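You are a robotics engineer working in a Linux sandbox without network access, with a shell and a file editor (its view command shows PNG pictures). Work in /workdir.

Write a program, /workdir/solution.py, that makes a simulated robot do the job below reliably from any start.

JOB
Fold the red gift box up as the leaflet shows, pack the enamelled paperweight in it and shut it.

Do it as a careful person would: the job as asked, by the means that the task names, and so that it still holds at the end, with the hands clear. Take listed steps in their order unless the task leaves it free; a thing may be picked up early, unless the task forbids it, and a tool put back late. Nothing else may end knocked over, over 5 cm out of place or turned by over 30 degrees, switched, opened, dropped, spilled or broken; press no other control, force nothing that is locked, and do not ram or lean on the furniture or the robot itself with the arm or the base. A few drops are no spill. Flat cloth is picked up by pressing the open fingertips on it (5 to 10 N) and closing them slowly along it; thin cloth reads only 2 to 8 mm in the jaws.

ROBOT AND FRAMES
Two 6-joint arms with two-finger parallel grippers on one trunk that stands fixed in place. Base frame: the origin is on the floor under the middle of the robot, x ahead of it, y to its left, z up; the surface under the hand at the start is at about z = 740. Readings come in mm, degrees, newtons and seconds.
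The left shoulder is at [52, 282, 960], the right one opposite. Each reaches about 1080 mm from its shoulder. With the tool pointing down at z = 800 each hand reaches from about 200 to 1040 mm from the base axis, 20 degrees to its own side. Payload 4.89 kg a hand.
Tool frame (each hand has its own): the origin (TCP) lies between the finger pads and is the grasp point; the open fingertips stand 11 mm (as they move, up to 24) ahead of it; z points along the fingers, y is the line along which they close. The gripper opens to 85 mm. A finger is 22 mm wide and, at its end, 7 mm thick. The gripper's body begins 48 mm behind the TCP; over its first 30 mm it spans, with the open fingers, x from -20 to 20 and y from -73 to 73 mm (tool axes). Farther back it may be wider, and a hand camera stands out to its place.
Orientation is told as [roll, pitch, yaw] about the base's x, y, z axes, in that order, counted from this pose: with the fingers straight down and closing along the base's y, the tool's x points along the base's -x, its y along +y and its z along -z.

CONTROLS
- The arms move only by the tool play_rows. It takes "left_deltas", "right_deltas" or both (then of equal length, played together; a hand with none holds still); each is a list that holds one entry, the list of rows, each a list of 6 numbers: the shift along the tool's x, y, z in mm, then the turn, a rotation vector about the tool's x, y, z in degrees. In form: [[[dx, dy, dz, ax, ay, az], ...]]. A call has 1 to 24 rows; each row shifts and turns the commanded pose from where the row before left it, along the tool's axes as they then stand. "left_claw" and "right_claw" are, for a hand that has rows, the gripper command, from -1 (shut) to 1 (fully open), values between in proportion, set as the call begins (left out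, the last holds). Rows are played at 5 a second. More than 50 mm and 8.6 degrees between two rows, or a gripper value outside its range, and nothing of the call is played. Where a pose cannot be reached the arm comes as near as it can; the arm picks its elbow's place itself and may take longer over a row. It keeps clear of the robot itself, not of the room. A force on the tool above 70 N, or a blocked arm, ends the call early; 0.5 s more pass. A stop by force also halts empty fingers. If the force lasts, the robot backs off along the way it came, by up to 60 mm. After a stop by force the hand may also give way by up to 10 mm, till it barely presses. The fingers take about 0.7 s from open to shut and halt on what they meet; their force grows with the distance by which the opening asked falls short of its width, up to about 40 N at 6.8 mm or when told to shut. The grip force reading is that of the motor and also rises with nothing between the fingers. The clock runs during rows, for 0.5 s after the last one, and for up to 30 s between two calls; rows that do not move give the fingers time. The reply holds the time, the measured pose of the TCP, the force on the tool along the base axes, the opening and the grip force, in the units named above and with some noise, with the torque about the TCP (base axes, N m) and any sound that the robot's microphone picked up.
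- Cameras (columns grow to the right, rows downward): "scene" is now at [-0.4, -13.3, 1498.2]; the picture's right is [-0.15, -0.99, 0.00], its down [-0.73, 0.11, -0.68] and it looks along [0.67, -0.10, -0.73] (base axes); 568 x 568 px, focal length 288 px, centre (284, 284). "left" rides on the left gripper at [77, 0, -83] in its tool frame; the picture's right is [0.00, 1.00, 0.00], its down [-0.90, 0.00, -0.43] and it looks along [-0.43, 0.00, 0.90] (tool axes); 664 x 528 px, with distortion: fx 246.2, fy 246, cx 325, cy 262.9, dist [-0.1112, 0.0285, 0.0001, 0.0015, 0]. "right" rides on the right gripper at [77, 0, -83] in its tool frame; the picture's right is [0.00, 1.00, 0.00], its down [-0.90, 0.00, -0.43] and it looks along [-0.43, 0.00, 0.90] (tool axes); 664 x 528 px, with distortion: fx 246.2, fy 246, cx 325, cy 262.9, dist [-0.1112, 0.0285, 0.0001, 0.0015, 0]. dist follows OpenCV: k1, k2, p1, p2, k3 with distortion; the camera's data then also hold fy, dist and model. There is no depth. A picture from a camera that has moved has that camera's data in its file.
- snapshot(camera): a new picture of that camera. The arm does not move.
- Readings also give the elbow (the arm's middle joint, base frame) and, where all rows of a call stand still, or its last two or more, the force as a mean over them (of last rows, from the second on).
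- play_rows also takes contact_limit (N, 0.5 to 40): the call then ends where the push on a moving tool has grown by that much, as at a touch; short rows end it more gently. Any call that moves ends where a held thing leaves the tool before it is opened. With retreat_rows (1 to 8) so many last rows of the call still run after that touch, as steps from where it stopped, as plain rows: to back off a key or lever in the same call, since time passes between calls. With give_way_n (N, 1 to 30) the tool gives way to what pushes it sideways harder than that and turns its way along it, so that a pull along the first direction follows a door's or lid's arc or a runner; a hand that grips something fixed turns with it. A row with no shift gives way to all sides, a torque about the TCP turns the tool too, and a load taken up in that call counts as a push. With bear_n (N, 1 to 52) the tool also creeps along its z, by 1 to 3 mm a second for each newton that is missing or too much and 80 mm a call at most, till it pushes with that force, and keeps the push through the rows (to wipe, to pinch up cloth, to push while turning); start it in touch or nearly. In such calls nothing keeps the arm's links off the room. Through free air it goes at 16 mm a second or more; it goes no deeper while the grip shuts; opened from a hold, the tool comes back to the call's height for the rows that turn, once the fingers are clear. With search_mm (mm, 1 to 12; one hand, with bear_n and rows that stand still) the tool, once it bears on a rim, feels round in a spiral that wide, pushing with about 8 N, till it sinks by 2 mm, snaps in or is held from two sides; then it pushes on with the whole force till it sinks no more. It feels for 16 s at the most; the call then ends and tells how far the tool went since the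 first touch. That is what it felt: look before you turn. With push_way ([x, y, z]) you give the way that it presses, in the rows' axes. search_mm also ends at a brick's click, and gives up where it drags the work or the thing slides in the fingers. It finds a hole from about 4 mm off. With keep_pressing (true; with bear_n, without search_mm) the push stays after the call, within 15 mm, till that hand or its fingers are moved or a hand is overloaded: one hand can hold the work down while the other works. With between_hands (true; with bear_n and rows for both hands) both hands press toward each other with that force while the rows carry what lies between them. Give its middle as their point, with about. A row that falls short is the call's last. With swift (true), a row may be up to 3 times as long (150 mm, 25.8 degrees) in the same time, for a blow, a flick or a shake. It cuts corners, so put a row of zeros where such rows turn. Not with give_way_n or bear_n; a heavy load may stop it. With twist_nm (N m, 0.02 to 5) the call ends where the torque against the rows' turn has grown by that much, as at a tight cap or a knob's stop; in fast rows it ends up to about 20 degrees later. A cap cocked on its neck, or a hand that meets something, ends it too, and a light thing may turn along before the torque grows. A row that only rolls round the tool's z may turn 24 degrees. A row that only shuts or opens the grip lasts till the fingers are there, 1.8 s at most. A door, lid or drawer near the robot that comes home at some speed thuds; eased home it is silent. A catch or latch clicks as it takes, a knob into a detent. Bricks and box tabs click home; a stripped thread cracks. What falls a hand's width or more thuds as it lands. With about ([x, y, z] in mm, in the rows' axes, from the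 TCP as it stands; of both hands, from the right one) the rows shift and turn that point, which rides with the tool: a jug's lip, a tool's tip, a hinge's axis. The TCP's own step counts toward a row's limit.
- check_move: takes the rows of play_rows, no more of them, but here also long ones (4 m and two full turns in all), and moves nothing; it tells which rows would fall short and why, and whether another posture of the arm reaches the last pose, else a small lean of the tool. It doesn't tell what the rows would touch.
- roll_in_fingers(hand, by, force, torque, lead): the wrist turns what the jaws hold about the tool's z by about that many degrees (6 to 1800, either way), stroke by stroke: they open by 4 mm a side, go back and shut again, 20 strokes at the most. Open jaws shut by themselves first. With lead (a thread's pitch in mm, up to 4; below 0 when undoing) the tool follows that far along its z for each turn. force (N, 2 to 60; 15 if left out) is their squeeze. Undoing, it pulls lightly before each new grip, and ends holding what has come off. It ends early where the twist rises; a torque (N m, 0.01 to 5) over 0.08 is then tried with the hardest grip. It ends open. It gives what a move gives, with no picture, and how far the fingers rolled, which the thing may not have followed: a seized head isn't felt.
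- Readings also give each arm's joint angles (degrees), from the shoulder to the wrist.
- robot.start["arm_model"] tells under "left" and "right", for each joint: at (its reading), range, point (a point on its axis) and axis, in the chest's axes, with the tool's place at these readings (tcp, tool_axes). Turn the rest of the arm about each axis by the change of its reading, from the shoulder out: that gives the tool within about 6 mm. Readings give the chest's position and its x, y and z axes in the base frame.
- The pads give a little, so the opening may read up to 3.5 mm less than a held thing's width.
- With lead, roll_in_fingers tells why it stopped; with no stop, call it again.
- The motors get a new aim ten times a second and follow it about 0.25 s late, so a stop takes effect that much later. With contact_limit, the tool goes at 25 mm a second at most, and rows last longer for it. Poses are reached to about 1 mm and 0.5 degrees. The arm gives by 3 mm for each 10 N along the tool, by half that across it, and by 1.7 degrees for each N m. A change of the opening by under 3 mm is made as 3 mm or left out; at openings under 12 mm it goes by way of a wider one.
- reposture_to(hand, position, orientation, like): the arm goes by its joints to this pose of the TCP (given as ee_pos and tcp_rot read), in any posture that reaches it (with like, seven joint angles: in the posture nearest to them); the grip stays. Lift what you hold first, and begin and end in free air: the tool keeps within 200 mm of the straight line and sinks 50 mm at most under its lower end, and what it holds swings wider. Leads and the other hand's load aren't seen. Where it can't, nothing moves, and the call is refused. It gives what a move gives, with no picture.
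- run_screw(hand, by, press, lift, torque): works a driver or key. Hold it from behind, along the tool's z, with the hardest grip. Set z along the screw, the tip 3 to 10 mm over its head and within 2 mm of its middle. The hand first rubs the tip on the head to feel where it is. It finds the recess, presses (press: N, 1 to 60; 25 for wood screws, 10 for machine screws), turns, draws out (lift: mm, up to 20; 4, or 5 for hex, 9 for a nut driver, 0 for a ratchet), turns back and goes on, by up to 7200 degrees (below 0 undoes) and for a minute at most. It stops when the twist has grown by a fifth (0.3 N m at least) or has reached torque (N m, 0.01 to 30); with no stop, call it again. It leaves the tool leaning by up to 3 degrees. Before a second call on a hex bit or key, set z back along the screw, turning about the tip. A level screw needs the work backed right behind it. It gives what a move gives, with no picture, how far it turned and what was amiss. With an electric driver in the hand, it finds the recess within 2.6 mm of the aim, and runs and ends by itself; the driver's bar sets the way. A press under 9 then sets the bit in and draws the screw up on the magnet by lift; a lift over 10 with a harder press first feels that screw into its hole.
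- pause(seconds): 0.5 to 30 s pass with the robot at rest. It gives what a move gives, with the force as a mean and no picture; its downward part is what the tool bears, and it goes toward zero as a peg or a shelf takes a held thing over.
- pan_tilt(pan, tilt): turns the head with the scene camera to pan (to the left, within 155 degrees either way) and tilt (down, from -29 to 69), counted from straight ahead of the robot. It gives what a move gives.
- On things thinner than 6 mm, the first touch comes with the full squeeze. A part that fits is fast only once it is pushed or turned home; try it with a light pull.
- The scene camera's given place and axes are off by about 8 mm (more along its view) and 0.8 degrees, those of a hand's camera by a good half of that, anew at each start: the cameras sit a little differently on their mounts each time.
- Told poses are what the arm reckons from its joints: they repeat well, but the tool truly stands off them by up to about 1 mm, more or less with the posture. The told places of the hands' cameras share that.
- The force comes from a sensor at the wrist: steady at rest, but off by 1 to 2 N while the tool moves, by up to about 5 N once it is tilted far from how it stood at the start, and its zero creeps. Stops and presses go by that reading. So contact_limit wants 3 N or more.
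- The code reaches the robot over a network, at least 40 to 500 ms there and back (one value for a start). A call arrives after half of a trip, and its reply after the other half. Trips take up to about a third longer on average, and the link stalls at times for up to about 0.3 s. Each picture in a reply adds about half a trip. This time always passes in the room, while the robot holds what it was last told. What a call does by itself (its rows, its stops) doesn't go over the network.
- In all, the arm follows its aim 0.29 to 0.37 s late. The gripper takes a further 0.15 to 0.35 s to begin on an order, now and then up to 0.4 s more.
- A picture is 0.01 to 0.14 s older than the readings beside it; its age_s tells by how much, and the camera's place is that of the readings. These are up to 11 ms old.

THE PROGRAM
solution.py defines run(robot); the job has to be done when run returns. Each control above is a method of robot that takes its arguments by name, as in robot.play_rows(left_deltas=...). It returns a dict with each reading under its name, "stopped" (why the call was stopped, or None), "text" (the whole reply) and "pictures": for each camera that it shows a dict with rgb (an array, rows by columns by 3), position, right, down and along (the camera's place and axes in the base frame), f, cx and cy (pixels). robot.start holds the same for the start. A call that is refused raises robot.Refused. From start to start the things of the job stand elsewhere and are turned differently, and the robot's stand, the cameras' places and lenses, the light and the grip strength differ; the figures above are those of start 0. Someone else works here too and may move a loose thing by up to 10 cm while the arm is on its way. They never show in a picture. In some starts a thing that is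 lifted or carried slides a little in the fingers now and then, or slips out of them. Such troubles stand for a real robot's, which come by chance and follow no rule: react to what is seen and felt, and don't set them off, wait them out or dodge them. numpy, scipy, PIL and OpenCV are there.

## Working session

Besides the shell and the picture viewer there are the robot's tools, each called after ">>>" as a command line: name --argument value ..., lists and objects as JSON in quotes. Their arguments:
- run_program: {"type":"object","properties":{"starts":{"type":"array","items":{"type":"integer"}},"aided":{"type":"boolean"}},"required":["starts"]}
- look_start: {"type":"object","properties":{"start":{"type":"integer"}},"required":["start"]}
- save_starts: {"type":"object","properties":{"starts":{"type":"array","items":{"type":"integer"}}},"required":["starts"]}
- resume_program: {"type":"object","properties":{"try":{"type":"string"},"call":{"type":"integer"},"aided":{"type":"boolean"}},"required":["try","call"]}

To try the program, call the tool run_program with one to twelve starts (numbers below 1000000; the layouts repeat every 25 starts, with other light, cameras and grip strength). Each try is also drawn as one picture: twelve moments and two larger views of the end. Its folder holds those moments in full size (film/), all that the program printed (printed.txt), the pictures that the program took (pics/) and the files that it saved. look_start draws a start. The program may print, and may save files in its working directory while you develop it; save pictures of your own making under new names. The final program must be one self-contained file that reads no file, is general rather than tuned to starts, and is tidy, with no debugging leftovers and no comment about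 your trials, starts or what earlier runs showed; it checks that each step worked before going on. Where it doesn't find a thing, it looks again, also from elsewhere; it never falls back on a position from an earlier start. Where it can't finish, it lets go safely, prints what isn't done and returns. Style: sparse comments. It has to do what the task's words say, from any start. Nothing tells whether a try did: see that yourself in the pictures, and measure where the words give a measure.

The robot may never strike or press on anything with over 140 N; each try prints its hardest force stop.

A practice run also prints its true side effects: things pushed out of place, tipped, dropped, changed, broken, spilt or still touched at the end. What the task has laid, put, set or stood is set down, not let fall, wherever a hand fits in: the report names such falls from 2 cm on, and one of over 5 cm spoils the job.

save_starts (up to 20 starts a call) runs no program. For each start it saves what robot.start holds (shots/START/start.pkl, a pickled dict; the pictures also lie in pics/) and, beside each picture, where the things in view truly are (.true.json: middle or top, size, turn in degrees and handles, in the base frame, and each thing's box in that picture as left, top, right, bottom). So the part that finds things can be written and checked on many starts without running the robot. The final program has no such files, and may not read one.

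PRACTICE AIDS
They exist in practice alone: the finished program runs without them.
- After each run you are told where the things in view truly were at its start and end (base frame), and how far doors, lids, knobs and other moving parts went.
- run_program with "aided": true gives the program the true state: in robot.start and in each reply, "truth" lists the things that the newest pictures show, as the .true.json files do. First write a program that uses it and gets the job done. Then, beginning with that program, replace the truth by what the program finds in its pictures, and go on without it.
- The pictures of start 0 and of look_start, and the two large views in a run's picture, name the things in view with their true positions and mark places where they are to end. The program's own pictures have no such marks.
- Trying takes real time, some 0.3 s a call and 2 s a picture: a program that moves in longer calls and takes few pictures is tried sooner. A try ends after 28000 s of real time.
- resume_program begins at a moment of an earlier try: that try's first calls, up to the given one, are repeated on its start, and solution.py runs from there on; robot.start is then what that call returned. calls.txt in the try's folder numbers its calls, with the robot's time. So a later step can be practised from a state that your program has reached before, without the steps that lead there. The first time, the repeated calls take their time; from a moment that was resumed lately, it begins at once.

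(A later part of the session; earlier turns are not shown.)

>>> run_program --starts '[50,51,52,53,54,55,56,57,58,59,60,74]' --aided true

```text
start 50: the program ran to its end; ended at 919 s after 474 calls; force stops 0; side effects: none; picture: runs/085_start50/film.png
truly, at the start (base frame, mm): red gift box middle [761.0, 145.0, 741.0], turned -38.0 degrees; enamelled paperweight middle [756.0, -298.0, 751.0], turned 126.0 degrees; red gift box inside top [762.0, 146.0, 743.0], turned -38.0 degrees; red gift box left lid wing middle [773.0, 329.0, 741.0], turned to 0.0 degrees (shut 90.0, open 0.0); red gift box left back ear middle [719.0, 275.0, 741.0], turned to 0.0 degrees (shut 90.0, open 0.0); red gift box left side middle [671.0, 214.0, 741.0], turned to 0.0 degrees (shut 90.0, open 0.0); red gift box lid middle [853.0, 265.0, 741.0], turned to -0.0 degrees (shut 90.0, open 0.0); red gift box lid flap middle [895.0, 319.0, 741.0], turned to 0.0 degrees (shut 90.0, open 0.0); red gift box back wall middle [808.0, 207.0, 741.0], turned to -0.0 degrees (shut 90.0, open 0.0); red gift box left front ear middle [622.0, 151.0, 741.0], turned to -0.0 degrees (shut 90.0, open 0.0); red gift box right lid wing middle [936.0, 204.0, 741.0], turned to 0.0 degrees (shut 90.0, open 0.0); red gift box inner wall middle [683.0, 44.0, 741.0], turned to -0.0 degrees (shut 90.0, open 0.0); red gift box front wall middle [713.0, 83.0, 741.0], turned to -0.0 degrees (shut 90.0, open 0.0); red gift box wall top middle [698.0, 63.0, 741.0], turned to -0.0 degrees (shut 90.0, open 0.0); red gift box right back ear middle [897.0, 137.0, 741.0], turned to 0.0 degrees (shut 90.0, open 0.0); red gift box right front ear middle [801.0, 12.0, 741.0], turned to -0.0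 degrees (shut 90.0, open 0.0)
truly, at the end (base frame, mm): red gift box middle [676.0, 104.0, 741.0], turned -2.0 degrees; enamelled paperweight middle [677.0, 105.0, 754.0], turned 179.0 degrees; red gift box inside top [676.0, 106.0, 743.0], turned -2.0 degrees; red gift box left back ear middle [611.0, 160.0, 763.0], turned to 89.3 degrees (shut 90.0, open 0.0); red gift box left lid wing middle [591.0, 111.0, 769.0], turned to 94.6 degrees (shut 90.0, open 0.0); red gift box left side middle [585.0, 107.0, 763.0], turned to 89.7 degrees (shut 90.0, open 0.0); red gift box back wall middle [678.0, 162.0, 763.0], turned to 87.0 degrees (shut 90.0, open 0.0); red gift box lid middle [676.0, 111.0, 785.0], turned to 92.4 degrees (shut 90.0, open 0.0)
truly, parts that move: red gift box left lid wing turns from 90 (shut) to 0 (open) degrees: 0 at the start, -0.5 to 162.1 on the way, 94.6 at the end; red gift box left back ear turns from 90 (shut) to 0 (open) degrees: 0 at the start, -27.9 to 157.8 on the way, 89.3 at the end; red gift box left side turns from 90 (shut) to 0 (open) degrees: 0 at the start, 0 to 146.4 on the way, 89.7 at the end; red gift box lid turns from 90 (shut) to 0 (open) degrees: -0 at the start, -3.1 to 92.4 on the way, 92.4 at the end; red gift box lid flap turns from 90 (shut) to 0 (open) degrees: 0 at the start, -4.1 to 109.1 on the way, 87 at the end; red gift box back wall turns from 90 (shut) to 0 (open) degrees: -0 at the start, -0.1 to 90.7 on the way, 87 at the end; red gift box left front ear turns from 90 (shut) to 0 (open) degrees: -0 at the start, -27.9 to 158.5 on the way, 89.5 at the end; red gift box right lid wing turns from 90 (shut) to 0 (open) degrees: 0 at the start, -0.2 to 162.3 on the way, 94.4 at the end

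fw=89 wt=85 iw=94 bw=87 l=92 fl=87 s+=89 fe+=90 be+=89 w+=94 s-=90 fe-=90 be-=89 w-=95

start 51: the program ran to its end; ended at 754 s after 443 calls; force stops 0; side effects: none; picture: runs/085_start51/film.png
truly, at the start (base frame, mm): red gift box middle [696.0, 65.0, 741.0], turned 149.0 degrees; enamelled paperweight middle [751.0, -250.0, 751.0], turned -161.0 degrees; red gift box inside top [695.0, 64.0, 743.0], turned 149.0 degrees; red gift box right side middle [599.0, 124.0, 741.0], turned to 0.0 degrees (shut 90.0, open 0.0); red gift box right front ear middle [641.0, 192.0, 741.0], turned to -0.0 degrees (shut 90.0, open 0.0); red gift box right back ear middle [559.0, 57.0, 741.0], turned to 0.0 degrees (shut 90.0, open 0.0); red gift box front wall middle [736.0, 132.0, 741.0], turned to -0.0 degrees (shut 90.0, open 0.0); red gift box wall top middle [749.0, 154.0, 741.0], turned to -0.0 degrees (shut 90.0, open 0.0); red gift box left lid wing middle [704.0, -119.0, 741.0], turned to 0.0 degrees (shut 90.0, open 0.0); red gift box lid flap middle [582.0, -123.0, 741.0], turned to 0.0 degrees (shut 90.0, open 0.0); red gift box inner wall middle [762.0, 174.0, 741.0], turned to -0.0 degrees (shut 90.0, open 0.0); red gift box right lid wing middle [529.0, -13.0, 741.0], turned to 0.0 degrees (shut 90.0, open 0.0); red gift box back wall middle [655.0, -2.0, 741.0], turned to -0.0 degrees (shut 90.0, open 0.0); red gift box lid middle [618.0, -64.0, 741.0], turned to -0.0 degrees (shut 90.0, open 0.0); red gift box left back ear middle [752.0, -60.0, 741.0], turned to 0.0 degrees (shut 90.0, open 0.0); red gift box left front ear middle [834.0, 76.0, 741.0], turned to -0.0 degrees (shut 90.0, open 0.0)
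truly, at the end (base frame, mm): red gift box middle [685.0, 52.0, 741.0], turned 0.0 degrees; enamelled paperweight middle [686.0, 53.0, 754.0], turned -180.0 degrees; red gift box inside top [685.0, 53.0, 743.0], turned 0.0 degrees; red gift box left back ear middle [618.0, 105.0, 763.0], turned to 89.3 degrees (shut 90.0, open 0.0)
truly, parts that move: red gift box right side turns from 90 (shut) to 0 (open) degrees: 0 at the start, 0 to 147.8 on the way, 89.3 at the end; red gift box right front ear turns from 90 (shut) to 0 (open) degrees: -0 at the start, -33.9 to 156.6 on the way, 89.5 at the end; red gift box right back ear turns from 90 (shut) to 0 (open) degrees: 0 at the start, -33.8 to 156.7 on the way, 89.3 at the end; red gift box front wall turns from 90 (shut) to 0 (open) degrees: -0 at the start, -0.1 to 90.7 on the way, 89.3 at the end; red gift box wall top turns from 90 (shut) to 0 (open) degrees: -0 at the start, -0.5 to 98.6 on the way, 82.6 at the end; red gift box left lid wing turns from 90 (shut) to 0 (open) degrees: 0 at the start, -0.8 to 164.8 on the way, 94.8 at the end; red gift box lid flap turns from 90 (shut) to 0 (open) degrees: 0 at the start, -7.9 to 102 on the way, 87 at the end; red gift box inner wall turns from 90 (shut) to 0 (open) degrees: -0 at the start, -0.8 to 108.9 on the way, 96.4 at the end

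fw=89 wt=83 iw=96 bw=87 l=92 fl=87 s+=89 fe+=90 be+=89 w+=93 s-=90 fe-=90 be-=89 w-=95

start 52: the program ran to its end; ended at 780 s after 451 calls; force stops 0; side effects: none; picture: runs/085_start52/film.png
truly, at the start (base frame, mm): red gift box middle [793.0, 82.0, 741.0], turned -27.0 degrees; enamelled paperweight middle [833.0, -206.0, 751.0], turned 18.0 degrees; red gift box inside top [794.0, 83.0, 743.0], turned -27.0 degrees; red gift box left lid wing middle [770.0, 265.0, 741.0], turned to 0.0 degrees (shut 90.0, open 0.0); red gift box left back ear middle [727.0, 202.0, 741.0], turned to 0.0 degrees (shut 90.0, open 0.0); red gift box left side middle [692.0, 132.0, 741.0], turned to 0.0 degrees (shut 90.0, open 0.0); red gift box lid middle [861.0, 217.0, 741.0], turned to -0.0 degrees (shut 90.0, open 0.0); red gift box lid flap middle [891.0, 278.0, 741.0], turned to 0.0 degrees (shut 90.0, open 0.0); red gift box back wall middle [828.0, 152.0, 741.0], turned to -0.0 degrees (shut 90.0, open 0.0); red gift box left front ear middle [656.0, 60.0, 741.0], turned to -0.0 degrees (shut 90.0, open 0.0); red gift box inner wall middle [736.0, -33.0, 741.0], turned to -0.0 degrees (shut 90.0, open 0.0); red gift box right lid wing middle [953.0, 173.0, 741.0], turned to 0.0 degrees (shut 90.0, open 0.0); red gift box wall top middle [747.0, -11.0, 741.0], turned to -0.0 degrees (shut 90.0, open 0.0); red gift box front wall middle [758.0, 12.0, 741.0], turned to -0.0 degrees (shut 90.0, open 0.0)
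truly, at the end (base frame, mm): red gift box middle [699.0, 78.0, 741.0], turned -12.0 degrees; enamelled paperweight middle [697.0, 79.0, 754.0], turned -13.0 degrees; red gift box inside top [699.0, 80.0, 743.0], turned -12.0 degrees; red gift box left back ear middle [644.0, 145.0, 763.0], turned to 89.3 degrees (shut 90.0, open 0.0); red gift box left lid wing middle [615.0, 101.0, 770.0], turned to 92.5 degrees (shut 90.0, open 0.0); red gift box left side middle [609.0, 98.0, 763.0], turned to 89.6 degrees (shut 90.0, open 0.0)
truly, parts that move: red gift box left lid wing turns from 90 (shut) to 0 (open) degrees: 0 at the start, -0.3 to 160.2 on the way, 92.5 at the end; red gift box left back ear turns from 90 (shut) to 0 (open) degrees: 0 at the start, -28.8 to 154.2 on the way, 89.3 at the end; red gift box left side turns from 90 (shut) to 0 (open) degrees: 0 at the start, 0 to 146.7 on the way, 89.6 at the end; red gift box lid turns from 90 (shut) to 0 (open) degrees: -0 at the start, -0.2 to 91.5 on the way, 91.5 at the end; red gift box lid flap turns from 90 (shut) to 0 (open) degrees: 0 at the start, -5.8 to 103.6 on the way, 87.7 at the end; red gift box back wall turns from 90 (shut) to 0 (open) degrees: -0 at the start, -0.1 to 90.7 on the way, 86.9 at the end; red gift box left front ear turns from 90 (shut) to 0 (open) degrees: -0 at the start, -28.8 to 157.7 on the way, 89.5 at the end; red gift box inner wall turns from 90 (shut) to 0 (open) degrees: -0 at the start, -1 to 108.2 on the way, 97.7 at the end

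fw=89 wt=81 iw=98 bw=87 l=92 fl=88 s+=89 fe+=90 be+=89 w+=92 s-=90 fe-=90 be-=89 w-=92

start 53: the program ran to its end; ended at 958 s after 453 calls; force stops 0; side effects: none; picture: runs/085_start53/film.png
truly, at the start (base frame, mm): red gift box middle [755.0, -94.0, 741.0], turned 10.0 degrees; enamelled paperweight middle [799.0, -370.0, 751.0], turned -147.0 degrees; red gift box inside top [755.0, -93.0, 743.0], turned 10.0 degrees; red gift box lid flap middle [717.0, 122.0, 741.0], turned to 0.0 degrees (shut 90.0, open 0.0); red gift box lid middle [729.0, 55.0, 741.0], turned to -0.0 degrees (shut 90.0, open 0.0); red gift box left lid wing middle [628.0, 40.0, 741.0], turned to 0.0 degrees (shut 90.0, open 0.0); red gift box right lid wing middle [830.0, 75.0, 741.0], turned to 0.0 degrees (shut 90.0, open 0.0); red gift box back wall middle [741.0, -17.0, 741.0], turned to -0.0 degrees (shut 90.0, open 0.0); red gift box left back ear middle [630.0, -37.0, 741.0], turned to 0.0 degrees (shut 90.0, open 0.0); red gift box right back ear middle [853.0, 1.0, 741.0], turned to 0.0 degrees (shut 90.0, open 0.0); red gift box left side middle [643.0, -114.0, 741.0], turned to 0.0 degrees (shut 90.0, open 0.0); red gift box right side middle [866.0, -75.0, 741.0], turned to 0.0 degrees (shut 90.0, open 0.0); red gift box left front ear middle [657.0, -193.0, 741.0], turned to -0.0 degrees (shut 90.0, open 0.0); box leaflet middle [1047.0, 43.0, 873.0], turned -88.0 degrees; red gift box front wall middle [768.0, -172.0, 741.0], turned to -0.0 degrees (shut 90.0, open 0.0)
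truly, at the end (base frame, mm): red gift box middle [683.0, -31.0, 741.0], turned 1.0 degrees; enamelled paperweight middle [684.0, -32.0, 754.0], turned -179.0 degrees; red gift box inside top [683.0, -29.0, 743.0], turned 1.0 degrees; red gift box left front ear middle [619.0, -85.0, 763.0], turned to 89.5 degrees (shut 90.0, open 0.0)
truly, parts that move: red gift box lid flap turns from 90 (shut) to 0 (open) degrees: 0 at the start, -8.4 to 103.4 on the way, 87.5 at the end; red gift box lid turns from 90 (shut) to 0 (open) degrees: -0 at the start, -0.8 to 91.8 on the way, 91.8 at the end; red gift box left lid wing turns from 90 (shut) to 0 (open) degrees: 0 at the start, -0.4 to 164.5 on the way, 95 at the end; red gift box right lid wing turns from 90 (shut) to 0 (open) degrees: 0 at the start, -0.3 to 161.2 on the way, 94.1 at the end; red gift box back wall turns from 90 (shut) to 0 (open) degrees: -0 at the start, -0.1 to 91.4 on the way, 87 at the end; red gift box left back ear turns from 90 (shut) to 0 (open) degrees: 0 at the start, -27.9 to 157.7 on the way, 89.3 at the end; red gift box right back ear turns from 90 (shut) to 0 (open) degrees: 0 at the start, -23 to 157.7 on the way, 89.4 at the end; red gift box left side turns from 90 (shut) to 0 (open) degrees: 0 at the start, 0 to 146.3 on the way, 89.9 at the end

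fw=89 wt=81 iw=98 bw=87 l=92 fl=88 s+=89 fe+=90 be+=89 w+=94 s-=90 fe-=90 be-=89 w-=95

start 54: the program ran to its end; ended at 887 s after 442 calls; force stops 0; side effects: none; picture: runs/085_start54/film.png
truly, at the start (base frame, mm): red gift box middle [720.0, 63.0, 741.0], turned -113.0 degrees; enamelled paperweight middle [793.0, -244.0, 751.0], turned -22.0 degrees; red gift box inside top [722.0, 63.0, 743.0], turned -113.0 degrees; red gift box left front ear middle [690.0, 199.0, 741.0], turned to -0.0 degrees (shut 90.0, open 0.0); red gift box inner wall middle [603.0, 113.0, 741.0], turned to 0.0 degrees (shut 90.0, open 0.0); red gift box wall top middle [625.0, 103.0, 741.0], turned to -0.0 degrees (shut 90.0, open 0.0); red gift box front wall middle [648.0, 94.0, 741.0], turned to -0.0 degrees (shut 90.0, open 0.0); red gift box left side middle [764.0, 168.0, 741.0], turned to 0.0 degrees (shut 90.0, open 0.0); red gift box right side middle [676.0, -41.0, 741.0], turned to 0.0 degrees (shut 90.0, open 0.0); red gift box right back ear middle [748.0, -71.0, 741.0], turned to 0.0 degrees (shut 90.0, open 0.0); red gift box right front ear middle [602.0, -10.0, 741.0], turned to -0.0 degrees (shut 90.0, open 0.0); red gift box left back ear middle [835.0, 137.0, 741.0], turned to 0.0 degrees (shut 90.0, open 0.0); red gift box right lid wing middle [822.0, -91.0, 741.0], turned to 0.0 degrees (shut 90.0, open 0.0); red gift box back wall middle [792.0, 33.0, 741.0], turned to -0.0 degrees (shut 90.0, open 0.0); red gift box left lid wing middle [902.0, 98.0, 741.0], turned to 0.0 degrees (shut 90.0, open 0.0)
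truly, at the end (base frame, mm): red gift box middle [692.0, 39.0, 741.0], turned 2.0 degrees; enamelled paperweight middle [692.0, 39.0, 754.0], turned 2.0 degrees; red gift box inside top [692.0, 41.0, 743.0], turned 2.0 degrees; red gift box left back ear middle [623.0, 91.0, 763.0], turned to 89.3 degrees (shut 90.0, open 0.0)
truly, parts that move: red gift box left front ear turns from 90 (shut) to 0 (open) degrees: -0 at the start, -28.1 to 158.8 on the way, 89.5 at the end; red gift box inner wall turns from 90 (shut) to 0 (open) degrees: 0 at the start, -0.9 to 109.3 on the way, 97.3 at the end; red gift box wall top turns from 90 (shut) to 0 (open) degrees: -0 at the start, -0.5 to 98.5 on the way, 81.6 at the end; red gift box front wall turns from 90 (shut) to 0 (open) degrees: -0 at the start, -0.4 to 90.8 on the way, 89.4 at the end; red gift box left side turns from 90 (shut) to 0 (open) degrees: 0 at the start, 0 to 146.6 on the way, 89.9 at the end; red gift box right side turns from 90 (shut) to 0 (open) degrees: 0 at the start, 0 to 146.3 on the way, 88.9 at the end; red gift box right back ear turns from 90 (shut) to 0 (open) degrees: 0 at the start, -27.9 to 154.3 on the way, 89.4 at the end; red gift box right front ear turns from 90 (shut) to 0 (open) degrees: -0 at the start, -27.9 to 157.9 on the way, 89.5 at the end

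fw=89 wt=82 iw=97 bw=87 l=92 fl=87 s+=89 fe+=90 be+=89 w+=89 s-=90 fe-=90 be-=89 w-=92

start 55: the program ran to its end; ended at 515 s after 300 calls; force stops 0; side effects: none; picture: runs/085_start55/film.png
truly, at the start (base frame, mm): red gift box middle [743.0, 23.0, 741.0], turned -176.0 degrees; enamelled paperweight middle [786.0, -325.0, 751.0], turned 62.0 degrees; red gift box inside top [743.0, 21.0, 743.0], turned -176.0 degrees; red gift box right front ear middle [625.0, 95.0, 741.0], turned to -0.0 degrees (shut 90.0, open 0.0); red gift box inner wall middle [735.0, 150.0, 741.0], turned to -0.0 degrees (shut 90.0, open 0.0); red gift box wall top middle [736.0, 126.0, 741.0], turned to -0.0 degrees (shut 90.0, open 0.0); red gift box front wall middle [738.0, 101.0, 741.0], turned to -0.0 degrees (shut 90.0, open 0.0); red gift box right lid wing middle [651.0, -138.0, 741.0], turned to 0.0 degrees (shut 90.0, open 0.0); red gift box right side middle [630.0, 15.0, 741.0], turned to 0.0 degrees (shut 90.0, open 0.0); red gift box lid flap middle [758.0, -197.0, 741.0], turned to 0.0 degrees (shut 90.0, open 0.0); red gift box left front ear middle [851.0, 110.0, 741.0], turned to -0.0 degrees (shut 90.0, open 0.0); red gift box right back ear middle [636.0, -62.0, 741.0], turned to 0.0 degrees (shut 90.0, open 0.0); red gift box lid middle [753.0, -128.0, 741.0], turned to -0.0 degrees (shut 90.0, open 0.0); red gift box left side middle [856.0, 30.0, 741.0], turned to 0.0 degrees (shut 90.0, open 0.0); red gift box back wall middle [748.0, -55.0, 741.0], turned to -0.0 degrees (shut 90.0, open 0.0)
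truly, at the end (base frame, mm): red gift box middle [703.0, 22.0, 741.0], turned 0.0 degrees; enamelled paperweight middle [786.0, -325.0, 751.0], turned 62.0 degrees; red gift box inside top [703.0, 24.0, 743.0], turned 0.0 degrees; red gift box left lid wing middle [601.0, 176.0, 742.0], turned to 0.3 degrees (shut 90.0, open 0.0); red gift box lid flap middle [703.0, 242.0, 742.0], turned to -0.0 degrees (shut 90.0, open 0.0); red gift box left back ear middle [593.0, 100.0, 751.0], turned to 0.3 degrees (shut 90.0, open 0.0)
truly, parts that move: red gift box right front ear turns from 90 (shut) to 0 (open) degrees: -0 at the start, -38.1 to -0 on the way, -18.4 at the end; red gift box inner wall turns from 90 (shut) to 0 (open) degrees: -0 at the start, -0 to -0 on the way, -0 at the end; red gift box wall top turns from 90 (shut) to 0 (open) degrees: -0 at the start, -0 to -0 on the way, -0 at the end; red gift box front wall turns from 90 (shut) to 0 (open) degrees: -0 at the start, -0 to 0.1 on the way, 0.1 at the end; red gift box right lid wing turns from 90 (shut) to 0 (open) degrees: 0 at the start, 0 to 0 on the way, 0 at the end; red gift box right side turns from 90 (shut) to 0 (open) degrees: 0 at the start, 0 to 148.8 on the way, 88.2 at the end; red gift box lid flap turns from 90 (shut) to 0 (open) degrees: 0 at the start, 0 to 0 on the way, -0 at the end; red gift box left front ear turns from 90 (shut) to 0 (open) degrees: -0 at the start, -0 to 0.3 on the way, 0.2 at the end
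side-: the edge slipped off the fingertip | side-: the edge slipped off the fingertip | side-: the fingertip found no edge | side-: the fingertip found no edge | side-: the fingertip found no edge | Not done: side-, front ear+, front ear-, back ear+, back ear-, front w
s+=88 fe+=-18 be+=-18 s-=27

start 56: the program ran to its end; ended at 787 s after 439 calls; force stops 0; side effects: none; picture: runs/085_start56/film.png
truly, at the start (base frame, mm): red gift box middle [777.0, 45.0, 741.0], turned 8.0 degrees; enamelled paperweight middle [778.0, -185.0, 751.0], turned 49.0 degrees; red gift box inside top [776.0, 47.0, 743.0], turned 8.0 degrees; red gift box left lid wing middle [653.0, 182.0, 741.0], turned to 0.0 degrees (shut 90.0, open 0.0); red gift box left back ear middle [654.0, 105.0, 741.0], turned to 0.0 degrees (shut 90.0, open 0.0); red gift box left side middle [665.0, 29.0, 741.0], turned to 0.0 degrees (shut 90.0, open 0.0); red gift box lid middle [755.0, 195.0, 741.0], turned to -0.0 degrees (shut 90.0, open 0.0); red gift box lid flap middle [745.0, 262.0, 741.0], turned to 0.0 degrees (shut 90.0, open 0.0); red gift box back wall middle [765.0, 122.0, 741.0], turned to -0.0 degrees (shut 90.0, open 0.0); red gift box left front ear middle [676.0, -51.0, 741.0], turned to -0.0 degrees (shut 90.0, open 0.0); red gift box inner wall middle [795.0, -81.0, 741.0], turned to -0.0 degrees (shut 90.0, open 0.0); red gift box wall top middle [791.0, -57.0, 741.0], turned to -0.0 degrees (shut 90.0, open 0.0); red gift box front wall middle [788.0, -33.0, 741.0], turned to -0.0 degrees (shut 90.0, open 0.0); red gift box right lid wing middle [856.0, 212.0, 741.0], turned to 0.0 degrees (shut 90.0, open 0.0)
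truly, at the end (base frame, mm): red gift box middle [682.0, 35.0, 741.0], turned -1.0 degrees; enamelled paperweight middle [682.0, 34.0, 754.0], turned -1.0 degrees; red gift box inside top [682.0, 36.0, 743.0], turned -1.0 degrees; red gift box left back ear middle [616.0, 90.0, 763.0], turned to 89.3 degrees (shut 90.0, open 0.0)
truly, parts that move: red gift box left lid wing turns from 90 (shut) to 0 (open) degrees: 0 at the start, -0.7 to 165.1 on the way, 95.7 at the end; red gift box left back ear turns from 90 (shut) to 0 (open) degrees: 0 at the start, -27.9 to 156.9 on the way, 89.3 at the end; red gift box left side turns from 90 (shut) to 0 (open) degrees: 0 at the start, 0 to 146.5 on the way, 89.7 at the end; red gift box lid turns from 90 (shut) to 0 (open) degrees: -0 at the start, -3.1 to 92.3 on the way, 92.3 at the end; red gift box lid flap turns from 90 (shut) to 0 (open) degrees: 0 at the start, -8 to 113.7 on the way, 87.1 at the end; red gift box back wall turns from 90 (shut) to 0 (open) degrees: -0 at the start, -0.1 to 91.1 on the way, 87 at the end; red gift box left front ear turns from 90 (shut) to 0 (open) degrees: -0 at the start, -27.9 to 156.5 on the way, 89.5 at the end; red gift box inner wall turns from 90 (shut) to 0 (open) degrees: -0 at the start, -0.8 to 109.2 on the way, 96.6 at the end

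fw=89 wt=82 iw=97 bw=87 l=92 fl=87 s+=89 fe+=90 be+=89 w+=96 s-=90 fe-=90 be-=89 w-=96

start 57: the program ran to its end; ended at 801 s after 485 calls; force stops 0; side effects: none; picture: runs/085_start57/film.png
truly, at the start (base frame, mm): red gift box middle [831.0, 141.0, 741.0], turned 7.0 degrees; enamelled paperweight middle [805.0, -237.0, 751.0], turned 108.0 degrees; red gift box inside top [830.0, 142.0, 743.0], turned 7.0 degrees; red gift box left lid wing middle [710.0, 281.0, 741.0], turned to 0.0 degrees (shut 90.0, open 0.0); red gift box left back ear middle [709.0, 204.0, 741.0], turned to 0.0 degrees (shut 90.0, open 0.0); red gift box left side middle [718.0, 127.0, 741.0], turned to 0.0 degrees (shut 90.0, open 0.0); red gift box lid middle [812.0, 291.0, 741.0], turned to -0.0 degrees (shut 90.0, open 0.0); red gift box back wall middle [821.0, 218.0, 741.0], turned to -0.0 degrees (shut 90.0, open 0.0); red gift box left front ear middle [728.0, 47.0, 741.0], turned to -0.0 degrees (shut 90.0, open 0.0); red gift box lid flap middle [804.0, 359.0, 741.0], turned to 0.0 degrees (shut 90.0, open 0.0); red gift box inner wall middle [846.0, 14.0, 741.0], turned to -0.0 degrees (shut 90.0, open 0.0); red gift box wall top middle [843.0, 38.0, 741.0], turned to -0.0 degrees (shut 90.0, open 0.0); red gift box front wall middle [840.0, 63.0, 741.0], turned to -0.0 degrees (shut 90.0, open 0.0)
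truly, at the end (base frame, mm): red gift box middle [697.0, 58.0, 741.0], turned -6.0 degrees; enamelled paperweight middle [697.0, 60.0, 754.0], turned 174.0 degrees; red gift box inside top [697.0, 60.0, 743.0], turned -6.0 degrees; red gift box left back ear middle [636.0, 119.0, 763.0], turned to 89.3 degrees (shut 90.0, open 0.0)
truly, parts that move: red gift box left lid wing turns from 90 (shut) to 0 (open) degrees: 0 at the start, 0 to 159.4 on the way, 91.9 at the end; red gift box left back ear turns from 90 (shut) to 0 (open) degrees: 0 at the start, -27.9 to 158.6 on the way, 89.3 at the end; red gift box left side turns from 90 (shut) to 0 (open) degrees: 0 at the start, 0 to 146.4 on the way, 89.9 at the end; red gift box lid turns from 90 (shut) to 0 (open) degrees: -0 at the start, -2.3 to 91.8 on the way, 91.8 at the end; red gift box back wall turns from 90 (shut) to 0 (open) degrees: -0 at the start, -0.3 to 90.9 on the way, 86.9 at the end; red gift box left front ear turns from 90 (shut) to 0 (open) degrees: -0 at the start, -27.9 to 157.4 on the way, 89.5 at the end; red gift box lid flap turns from 90 (shut) to 0 (open) degrees: 0 at the start, -5 to 106.2 on the way, 87.4 at the end; red gift box inner wall turns from 90 (shut) to 0 (open) degrees: -0 at the start, -0.9 to 109.2 on the way, 97.2 at the end
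pack: stopped in row 13 (right hand): the held thing left the tool; th
fw=89 wt=82 iw=97 bw=87 l=92 fl=87 s+=89 fe+=90 be+=89 w+=92 s-=90 fe-=90 be-=89 w-=92

start 58: the program ran to its end; ended at 795 s after 466 calls; force stops 0; side effects: none; picture: runs/085_start58/film.png
truly, at the start (base frame, mm): red gift box middle [830.0, 138.0, 741.0], turned -15.0 degrees; enamelled paperweight middle [792.0, -258.0, 751.0], turned 105.0 degrees; red gift box inside top [831.0, 140.0, 743.0], turned -15.0 degrees; red gift box left lid wing middle [771.0, 313.0, 741.0], turned to 0.0 degrees (shut 90.0, open 0.0); red gift box left back ear middle [741.0, 242.0, 741.0], turned to 0.0 degrees (shut 90.0, open 0.0); red gift box left side middle [721.0, 168.0, 741.0], turned to 0.0 degrees (shut 90.0, open 0.0); red gift box lid middle [869.0, 285.0, 741.0], turned to -0.0 degrees (shut 90.0, open 0.0); red gift box lid flap middle [887.0, 351.0, 741.0], turned to 0.0 degrees (shut 90.0, open 0.0); red gift box back wall middle [850.0, 214.0, 741.0], turned to -0.0 degrees (shut 90.0, open 0.0); red gift box left front ear middle [700.0, 90.0, 741.0], turned to -0.0 degrees (shut 90.0, open 0.0); red gift box inner wall middle [797.0, 15.0, 741.0], turned to -0.0 degrees (shut 90.0, open 0.0); red gift box wall top middle [804.0, 39.0, 741.0], turned to -0.0 degrees (shut 90.0, open 0.0); red gift box right lid wing middle [969.0, 261.0, 741.0], turned to 0.0 degrees (shut 90.0, open 0.0); red gift box front wall middle [810.0, 63.0, 741.0], turned to -0.0 degrees (shut 90.0, open 0.0); red gift box right back ear middle [959.0, 184.0, 741.0], turned to 0.0 degrees (shut 90.0, open 0.0); red gift box right front ear middle [919.0, 32.0, 741.0], turned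 to -0.0 degrees (shut 90.0, open 0.0)
truly, at the end (base frame, mm): red gift box middle [696.0, 60.0, 741.0], turned -1.0 degrees; enamelled paperweight middle [698.0, 60.0, 754.0], turned 179.0 degrees; red gift box inside top [696.0, 62.0, 743.0], turned -1.0 degrees; red gift box left back ear middle [630.0, 115.0, 763.0], turned to 89.3 degrees (shut 90.0, open 0.0)
truly, parts that move: red gift box left lid wing turns from 90 (shut) to 0 (open) degrees: 0 at the start, -0.2 to 159.6 on the way, 91.3 at the end; red gift box left back ear turns from 90 (shut) to 0 (open) degrees: 0 at the start, -27.9 to 157.2 on the way, 89.3 at the end; red gift box left side turns from 90 (shut) to 0 (open) degrees: 0 at the start, 0 to 146.3 on the way, 89.5 at the end; red gift box lid turns from 90 (shut) to 0 (open) degrees: -0 at the start, -3.4 to 91.9 on the way, 91.9 at the end; red gift box lid flap turns from 90 (shut) to 0 (open) degrees: 0 at the start, -7.1 to 101.4 on the way, 87.3 at the end; red gift box back wall turns from 90 (shut) to 0 (open) degrees: -0 at the start, -0.1 to 91.4 on the way, 86.9 at the end; red gift box left front ear turns from 90 (shut) to 0 (open) degrees: -0 at the start, -27.9 to 158.1 on the way, 89.5 at the end; red gift box inner wall turns from 90 (shut) to 0 (open) degrees: -0 at the start, -0.9 to 109.4 on the way, 97.7 at the end

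fw=89 wt=81 iw=98 bw=87 l=92 fl=87 s+=89 fe+=90 be+=89 w+=88 s-=90 fe-=90 be-=89 w-=91

start 59: the program ran to its end; ended at 770 s after 456 calls; force stops 0; side effects: none; picture: runs/085_start59/film.png
truly, at the start (base frame, mm): red gift box middle [791.0, 108.0, 741.0], turned 44.0 degrees; enamelled paperweight middle [971.0, -43.0, 751.0], turned -44.0 degrees; red gift box inside top [790.0, 109.0, 743.0], turned 44.0 degrees; red gift box lid flap middle [640.0, 267.0, 741.0], turned to 0.0 degrees (shut 90.0, open 0.0); red gift box lid middle [687.0, 217.0, 741.0], turned to -0.0 degrees (shut 90.0, open 0.0); red gift box left lid wing middle [611.0, 148.0, 741.0], turned to 0.0 degrees (shut 90.0, open 0.0); red gift box right lid wing middle [759.0, 290.0, 741.0], turned to 0.0 degrees (shut 90.0, open 0.0); red gift box back wall middle [737.0, 164.0, 741.0], turned to -0.0 degrees (shut 90.0, open 0.0); red gift box left back ear middle [656.0, 86.0, 741.0], turned to 0.0 degrees (shut 90.0, open 0.0); red gift box left side middle [709.0, 30.0, 741.0], turned to 0.0 degrees (shut 90.0, open 0.0); red gift box right back ear middle [819.0, 242.0, 741.0], turned to 0.0 degrees (shut 90.0, open 0.0); red gift box left front ear middle [765.0, -28.0, 741.0], turned to -0.0 degrees (shut 90.0, open 0.0); red gift box right side middle [873.0, 186.0, 741.0], turned to 0.0 degrees (shut 90.0, open 0.0)
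truly, at the end (base frame, mm): red gift box middle [578.0, 261.0, 741.0], turned -7.0 degrees; enamelled paperweight middle [574.0, 263.0, 754.0], turned 173.0 degrees; red gift box inside top [578.0, 263.0, 743.0], turned -7.0 degrees; red gift box left lid wing middle [493.0, 276.0, 770.0], turned to 93.7 degrees (shut 90.0, open 0.0); red gift box left back ear middle [518.0, 322.0, 763.0], turned to 89.4 degrees (shut 90.0, open 0.0); red gift box left side middle [487.0, 272.0, 763.0], turned to 88.9 degrees (shut 90.0, open 0.0); red gift box lid middle [579.0, 268.0, 785.0], turned to 92.1 degrees (shut 90.0, open 0.0); red gift box left front ear middle [507.0, 216.0, 763.0], turned to 89.5 degrees (shut 90.0, open 0.0); red gift box wall top middle [571.0, 208.0, 785.0], turned to 81.5 degrees (shut 90.0, open 0.0); red gift box lid flap middle [572.0, 216.0, 769.0], turned to 87.2 degrees (shut 90.0, open 0.0); red gift box inner wall middle [572.0, 212.0, 764.0], turned to 97.4 degrees (shut 90.0, open 0.0); red gift box front wall middle [571.0, 205.0, 763.0], turned to 89.4 degrees (shut 90.0, open 0.0); red gift box right back ear middle [651.0, 306.0, 763.0], turned to 89.3 degrees (shut 90.0, open 0.0); red gift box right lid wing middle [664.0, 255.0, 770.0], turned to 94.1 degrees (shut 90.0, open 0.0); red gift box right side middle [669.0, 249.0, 763.0], turned to 90.2 degrees (shut 90.0, open 0.0)
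truly, parts that move: red gift box lid flap turns from 90 (shut) to 0 (open) degrees: 0 at the start, -8.1 to 101.2 on the way, 87.2 at the end; red gift box lid turns from 90 (shut) to 0 (open) degrees: -0 at the start, -3.1 to 92.1 on the way, 92.1 at the end; red gift box left lid wing turns from 90 (shut) to 0 (open) degrees: 0 at the start, -0.3 to 163.4 on the way, 93.7 at the end; red gift box right lid wing turns from 90 (shut) to 0 (open) degrees: 0 at the start, 0 to 163.2 on the way, 94.1 at the end; red gift box back wall turns from 90 (shut) to 0 (open) degrees: -0 at the start, -0.6 to 91.5 on the way, 87 at the end; red gift box left back ear turns from 90 (shut) to 0 (open) degrees: 0 at the start, -30.4 to 155.5 on the way, 89.4 at the end; red gift box left side turns from 90 (shut) to 0 (open) degrees: 0 at the start, 0 to 147.1 on the way, 88.9 at the end; red gift box right back ear turns from 90 (shut) to 0 (open) degrees: 0 at the start, -27.9 to 159.2 on the way, 89.3 at the end

fw=89 wt=82 iw=97 bw=87 l=92 fl=87 s+=90 fe+=90 be+=89 w+=94 s-=89 fe-=90 be-=89 w-=94

start 60: the program ran to its end; ended at 767 s after 446 calls; force stops 0; side effects: none; picture: runs/085_start60/film.png
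truly, at the start (base frame, mm): red gift box middle [796.0, 23.0, 741.0], turned -21.0 degrees; enamelled paperweight middle [780.0, -273.0, 751.0], turned 131.0 degrees; red gift box inside top [797.0, 25.0, 743.0], turned -21.0 degrees; red gift box left lid wing middle [757.0, 204.0, 741.0], turned to 0.0 degrees (shut 90.0, open 0.0); red gift box left back ear middle [719.0, 137.0, 741.0], turned to 0.0 degrees (shut 90.0, open 0.0); red gift box left side middle [691.0, 64.0, 741.0], turned to 0.0 degrees (shut 90.0, open 0.0); red gift box lid middle [851.0, 164.0, 741.0], turned to -0.0 degrees (shut 90.0, open 0.0); red gift box lid flap middle [876.0, 228.0, 741.0], turned to 0.0 degrees (shut 90.0, open 0.0); red gift box back wall middle [825.0, 96.0, 741.0], turned to -0.0 degrees (shut 90.0, open 0.0); red gift box left front ear middle [662.0, -11.0, 741.0], turned to -0.0 degrees (shut 90.0, open 0.0); red gift box inner wall middle [750.0, -96.0, 741.0], turned to -0.0 degrees (shut 90.0, open 0.0); red gift box wall top middle [759.0, -73.0, 741.0], turned to -0.0 degrees (shut 90.0, open 0.0); red gift box front wall middle [768.0, -50.0, 741.0], turned to -0.0 degrees (shut 90.0, open 0.0); red gift box right lid wing middle [948.0, 129.0, 741.0], turned to 0.0 degrees (shut 90.0, open 0.0); red gift box right back ear middle [930.0, 55.0, 741.0], turned to 0.0 degrees (shut 90.0, open 0.0)
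truly, at the end (base frame, mm): red gift box middle [681.0, 25.0, 741.0], turned -3.0 degrees; enamelled paperweight middle [682.0, 26.0, 754.0], turned 179.0 degrees; red gift box inside top [681.0, 26.0, 743.0], turned -3.0 degrees
truly, parts that move: red gift box left lid wing turns from 90 (shut) to 0 (open) degrees: 0 at the start, -0.3 to 159.7 on the way, 92.8 at the end; red gift box left back ear turns from 90 (shut) to 0 (open) degrees: 0 at the start, -28.9 to 156.7 on the way, 89.3 at the end; red gift box left side turns from 90 (shut) to 0 (open) degrees: 0 at the start, 0 to 146.8 on the way, 89.8 at the end; red gift box lid turns from 90 (shut) to 0 (open) degrees: -0 at the start, -1.6 to 92.1 on the way, 92.1 at the end; red gift box lid flap turns from 90 (shut) to 0 (open) degrees: 0 at the start, -6 to 116.6 on the way, 87.2 at the end; red gift box back wall turns from 90 (shut) to 0 (open) degrees: -0 at the start, -0.1 to 91.5 on the way, 87 at the end; red gift box left front ear turns from 90 (shut) to 0 (open) degrees: -0 at the start, -29 to 156.7 on the way, 89.5 at the end; red gift box inner wall turns from 90 (shut) to 0 (open) degrees: -0 at the start, -0.9 to 109.7 on the way, 97.3 at the end

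fw=89 wt=82 iw=97 bw=87 l=92 fl=87 s+=89 fe+=90 be+=89 w+=92 s-=90 fe-=90 be-=89 w-=93

start 74: the program ran to its end; ended at 786 s after 443 calls; force stops 0; side effects: none; picture: runs/085_start74/film.png
truly, at the start (base frame, mm): red gift box middle [767.0, 109.0, 741.0], turned -118.0 degrees; enamelled paperweight middle [823.0, -263.0, 751.0], turned 164.0 degrees; red gift box inside top [769.0, 108.0, 743.0], turned -118.0 degrees; red gift box inner wall middle [655.0, 169.0, 741.0], turned to -0.0 degrees (shut 90.0, open 0.0); red gift box wall top middle [676.0, 158.0, 741.0], turned to -0.0 degrees (shut 90.0, open 0.0); red gift box front wall middle [698.0, 146.0, 741.0], turned to -0.0 degrees (shut 90.0, open 0.0); red gift box right front ear middle [643.0, 47.0, 741.0], turned to -0.0 degrees (shut 90.0, open 0.0); red gift box left front ear middle [749.0, 247.0, 741.0], turned to -0.0 degrees (shut 90.0, open 0.0); red gift box right side middle [714.0, 9.0, 741.0], turned to 0.0 degrees (shut 90.0, open 0.0); red gift box right back ear middle [783.0, -27.0, 741.0], turned to 0.0 degrees (shut 90.0, open 0.0); red gift box left side middle [820.0, 209.0, 741.0], turned to 0.0 degrees (shut 90.0, open 0.0)
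truly, at the end (base frame, mm): red gift box middle [707.0, 8.0, 741.0], turned -1.0 degrees; enamelled paperweight middle [702.0, 9.0, 754.0], turned 178.0 degrees; red gift box inside top [707.0, 10.0, 743.0], turned -1.0 degrees
truly, parts that move: red gift box inner wall turns from 90 (shut) to 0 (open) degrees: -0 at the start, -0.8 to 109.2 on the way, 97.3 at the end; red gift box wall top turns from 90 (shut) to 0 (open) degrees: -0 at the start, -0.5 to 98.4 on the way, 81.7 at the end; red gift box front wall turns from 90 (shut) to 0 (open) degrees: -0 at the start, -0 to 90.7 on the way, 89.4 at the end; red gift box right front ear turns from 90 (shut) to 0 (open) degrees: -0 at the start, -29.6 to 156.6 on the way, 89.5 at the end; red gift box left front ear turns from 90 (shut) to 0 (open) degrees: -0 at the start, -26.1 to 159.2 on the way, 89.5 at the end; red gift box right side turns from 90 (shut) to 0 (open) degrees: 0 at the start, 0 to 146.9 on the way, 88.9 at the end; red gift box right back ear turns from 90 (shut) to 0 (open) degrees: 0 at the start, -29.5 to 157.5 on the way, 89.4 at the end; red gift box left side turns from 90 (shut) to 0 (open) degrees: 0 at the start, 0 to 145.3 on the way, 89.6 at the end

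fw=89 wt=82 iw=97 bw=87 l=92 fl=87 s+=89 fe+=90 be+=89 w+=94 s-=90 fe-=90 be-=89 w-=90
```

```bash
cd /workdir && sed -n '/^\* side+/,$p' runs/085_start55/log.txt | cut -c1-135 | awk '/lift|^\*|side-|survey|carry|got|slide/ || /\[ *-1[2-6][0-9]/' | head -120; grep calib runs/085_start55/log.txt
```

```text
* side+ [51.7-112] box[744.  24.]-176 est s+=90 | true s+=88 fe+=-19 be+=-19
   carry [744.  24.]-176 -> [696.  20.]0       @63 r [338.6 352.1 149.7] F[ 0.  -0.8  0.5] w0 
got [695.  22.]0
      @89 l [-151.     0.8  131. ] F[-0.5  0.5 -0.1] w0 
      @91 l [-151.9   -0.5   60.2] F[-0.2 -0.3  0.1] w0 
      @92 l [-151.7   -0.3    4.7] F[-0.1  0.2  0.2] w0 
      @93 l [-151.6   -0.    -0.8] F[-0.3  0.7  0.1] w0 
      @94 l [-152.3   -0.1   -2.1] F[0.2 0.7 0.1] w0 
      @95 l [-151.6    0.5   -2.7] F[ 0.4  0.7 -0.1] w0 
      @96 l [-147.9    0.2   -4.1] F[-0.5  0.6 -0.1] w0 
      @97 l [-145.5    0.2   -4.6] F[-0.7  0.4  0.4] w0 
      @98 l [-144.4    0.3   -5.5] F[-2.8 -0.3  0.8] w0 
      @99 l [-144.4    0.3   -5.3] F[-7.4 -0.4  0.8] w0 
      @100 l [-144.2    0.3   -5.5] F[-12.7   0.9   1.5] w0 
      @101 l [-143.8    0.    -5.5] F[-13.5   0.9   2.5] w0 
      @102 l [-143.5    0.1   -5.4] F[-15.3   1.6   1.3] w0 
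      @103 l [-127.7   -0.4   24.4] F[-3.9 -0.3 -0.3] w0 s-=52
      @104 l [-152.3    0.7   41.3] F[0.3 0.3 0.7] w0 s-=22
* side- [112.5-206] box[695.  22.]-0 est  | true s+=88 fe+=-19 be+=-18 s-=22
side-: the edge slipped off the fingertip
      @105 l [-153.4    0.6  130.4] F[-0.   0.3  0. ] w0 
   survey [698.  22.] 0 err[0.8 0.2]-0.0
      @126 r [-149.7   -0.8  129.3] F[-0.2  0.8 -0.2] w0 
      @128 r [-151.8   -0.1   60.1] F[-0.2  0.8  0.6] w0 
      @129 r [-151.6   -0.     4.8] F[-0.4  0.1 -0.1] w0 
      @130 r [-151.2   -1.    -1.2] F[0.2 0.2 0.3] w0 
      @131 r [-151.6   -0.3   -2.2] F[-0.4  0.2  0.3] w0 
      @132 r [-151.7   -0.7   -2.9] F[-0.3  0.3 -0.3] w0 
      @133 r [-147.8   -0.6   -4.6] F[-0.4  0.9  0. ] w0 
      @134 r [-145.7   -0.7   -4.3] F[-0.5  0.4 -0.5] w0 
      @135 r [-144.2   -0.3   -5.4] F[-0.2 -0.2  0.4] w0 
      @136 r [-142.    -0.3   -4.8] F[-1.1 -0.1 -0.1] w0 
      @137 r [-141.6   -0.3   -4.5] F[-6.5  1.7  1.7] w0 
      @138 r [-142.1   -0.3   -4.9] F[-0.7  0.5 -0.3] w0 
      @139 r [-141.6   -0.4   -5.5] F[-2.9  1.6  0.8] w0 
      @140 r [-141.1   -0.4   -5.1] F[-10.1  -1.    3. ] w0 
      @141 r [-140.8   -0.3   -4.8] F[-13.   -0.4   3.8] w0 s-=24
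      @142 r [-140.5   -0.4   -4.4] F[-12.5  -0.8   3.6] w0 
      @143 r [-141.1   -0.4   -5.3] F[-3.7  0.8  1.1] w0 
      @144 r [-140.8   -0.4   -5.1] F[-7.7 -0.8  2. ] w0 
      @145 r [-140.4   -0.5   -4.6] F[-12.6  -0.3   4.6] w0 
      @146 r [-140.2   -0.4   -4.6] F[-12.7  -0.2   4.6] w0 
      @147 r [-139.9   -0.4   -4.5] F[-16.9   0.2   6.4] w0 
      @148 r [-123.8   -0.2   22.2] F[-2.8  1.5 -1.2] w0 s-=59
      @149 r [-152.6    0.1   41.9] F[-0.3  0.5 -0.3] w0 s-=27
* side- [224.2-280] box[697.  22.]-0 est  | true s+=88 fe+=-18 be+=-18 s-=27
side-: the edge slipped off the fingertip
      @150 r [-153.3   -0.1  130.4] F[-0.4  1.   0. ] w0 
   survey [699.  22.] 0 err[ 0.2 -0. ]0.0
      @173 l [-150.7    0.4  129.8] F[-0.   0.4  0.1] w0 
      @175 l [-151.3   -0.5   60.2] F[-0.1  0.4  0.6] w0 
      @176 l [-151.5   -0.2    4.9] F[-0.2  0.2 -0.3] w0 
      @177 l [-151.9   -1.1   -2.1] F[-0.3  0.3 -0.3] w0 
      @178 l [-151.9   -1.2   -3.5] F[-0.3  0.6  0.3] w0 
      @179 l [-151.9   -1.2   -3.5] F[-0.   1.   0.3] w0 
      @180 l [-147.8   -0.6   -5.8] F[-0.9  0.6  0. ] w0 
      @181 l [-145.9   -0.2   -5.1] F[-0.7  0.2 -0.1] w0 
      @182 l [-143.8   -1.2   -4.7] F[-0.4  0.1 -0.3] w0 
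      @183 l [-141.8   -0.9   -5.1] F[-0.6  0.8  0.5] w0 
      @184 l [-140.3   -0.6   -4.3] F[-3.9  1.   1.1] w0 
      @185 l [-141.5   -0.5   -5.1] F[-0.4 -0.1  0. ] w0 
      @186 l [-140.4   -0.9   -5.5] F[-1.   0.6  0. ] w0 
      @187 l [-139.6   -1.3   -4.3] F[-6.2  0.5  1.8] w0 s-=29
      @188 l [-140.1   -1.1   -5.6] F[-0.3  0.2  0.1] w0 
      @189 l [-139.4   -0.9   -4.8] F[-3.3  0.4  0.8] w0 
      @190 l [-138.7   -1.1   -4.2] F[-9.   1.4  3.7] w0 s-=32
      @191 l [-139.2   -0.9   -5.6] F[-1.7  0.6  0. ] w0 
      @192 l [-138.9   -0.9   -5.6] F[-4.9 -0.5  1.5] w0 
      @193 l [-136.7   -1.1   -4. ] F[-5.6  0.6  2.8] w0 s-=36
      @194 l [-134.3   -1.5   -4.6] F[-4.3  0.8  2.5] w0 s-=40
      @195 l [-132.9   -1.5   -5.3] F[-5.2  0.7  2.1] w0 s-=44
      @196 l [-152.3   -1.     6.8] F[ 0.2  0.2 -0.6] w0 s-=27
* side- [297.6-353] box[699.  22.]-0 est  | true s+=88 fe+=-18 be+=-18 s-=27
side-: the fingertip found no edge
      @200 l [-152.1   -0.5  129.3] F[0.1 0.4 0. ] w0 
   survey [701.  22.] 0 err[0.6 0. ]0.1
      @219 r [-150.4   -1.   129.5] F[-0.6  0.5 -0.3] w0 
      @221 r [-152.3    0.3   60.1] F[-0.3 -0.1 -0.3] w0 
      @222 r [-151.9   -0.1    5.3] F[-0.5  0.3  0.3] w0 
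      @223 r [-152.    -0.4   -2. ] F[-0.4  0.2  0.2] w0 
      @224 r [-152.1    0.3   -2.6] F[-0.5  0.7  0.1] w0 
      @225 r [-151.8    0.1   -4.2] F[-0.3  0.2 -0.1] w0 
      @226 r [-147.9    0.1   -5. ] F[-0.7  1.1  0. ] w0 
      @227 r [-146.3    0.2   -4.9] F[-0.4 -0.   0.1] w0 
      @228 r [-144.4    0.4   -5.4] F[-0.6 -0.1  0. ] w0 
      @229 r [-142.6    0.2   -4.9] F[-0.6 -0.3 -0.7] w0 
      @230 r [-140.5   -0.4   -5.2] F[-1.8  0.7 -0.3] w0 
      @231 r [-139.6   -0.1   -4.2] F[-5.2 -0.9  1.4] w0 s-=29
      @232 r [-140.2    0.    -5.8] F[-0.   0.2 -0.7] w0 
      @233 r [-139.3    0.1   -4.8] F[-3.4  0.4  0.3] w0 
      @234 r [-138.8    0.3   -4.5] F[-7.7 -1.3  2.6] w0 s-=31
      @235 r [-139.4    0.3   -5.4] F[-0.9  0.3 -0.2] w0 
      @236 r [-138.6    0.2   -3.9] F[-5.4 -0.7  1.2] w0 
      @237 r [-139.6    0.    -5.8] F[-0.   1.  -0.1] w0 s-=29
      @238 r [-138.4    0.2   -4.6] F[-4.4  1.6  1.2] w0 s-=31
      @239 r [-136.9    0.4   -4.9] F[-4.3  0.4  2.1] w0 s-=36
      @240 r [-134.8    0.8   -4.8] F[-4.3  0.8  1.6] w0 s-=40
      @241 r [-133.     0.2   -4.4] F[-4.8  1.4  1.9] w0 s-=44
      @242 r [-153.3   -0.1    8.3] F[-0.7  0.4 -0.3] w0 s-=27
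* side- [371.7-424] box[700.  22.]-0 est  | true s+=88 fe+=-18 be+=-18 s-=27
side-: the fingertip found no edge
      @244 r [-152.9   -0.3  129.6] F[ 0.1  0.2 -1. ] w0 
   survey [702.  22.] 0 err[ 0.4 -0.1]0.1
      @267 l [-152.8   -0.8  130.6] F[ 0.4  0.3 -0.4] w0 
      @269 l [-151.2    0.3   59.9] F[ 0.1 -0.1 -0.4] w0 
      @270 l [-151.1   -0.3    4.8] F[0.3 0.2 0.3] w0 
      @271 l [-151.9    0.6   -1.4] F[-0.1  0.3  0.1] w0 
      @272 l [-151.9    0.6   -1.3] F[-0.2  0.2  0. ] w0 
      @273 l [-151.7    0.5   -2.8] F[0.6 0.8 0.4] w0 
      @274 l [-148.     1.2   -4.4] F[ 0.1 -0.3 -0.2] w0 
      @275 l [-146.2    0.3   -5.2] F[ 0.3 -0.1  0. ] w0 
      @276 l [-143.7    0.7   -4.7] F[-0.1 -0.  -0.1] w0 
      @277 l [-142.4    0.3   -4.9] F[-0.8  0.3  0.6] w0 
      @278 l [-140.3    0.5   -5.5] F[-2.3 -0.8  0.8] w0 
      @279 l [-139.5    0.6   -4. ] F[-6.4 -0.6  2.4] w0 s-=29
      @280 l [-140.6    0.7   -5.5] F[-0.1 -0.1  0.2] w0 s-=28
      @281 l [-139.8    0.6   -4.7] F[-3.2 -0.7  0.5] w0 
      @282 l [-139.4    0.6   -4.4] F[-7.8  0.1  2.8] w0 
      @283 l [-140.1    0.6   -5.8] F[-0.4  0.3  0.1] w0 
      @284 l [-139.2    0.7   -4.9] F[-5.1  0.2  2.2] w0 s-=29
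   calib {'scene': [6.4, 6.0, -17.6, -0.0, 0.2, 0.8], 'left': [2.4, 2.8, 3.2, -0.2, -0.5, 0.1], 'right': [0.1, -2.4, 0.8, 0.4, 0.1, -0.0]} err[-0.3  0.1]-0.2 edge 592
```

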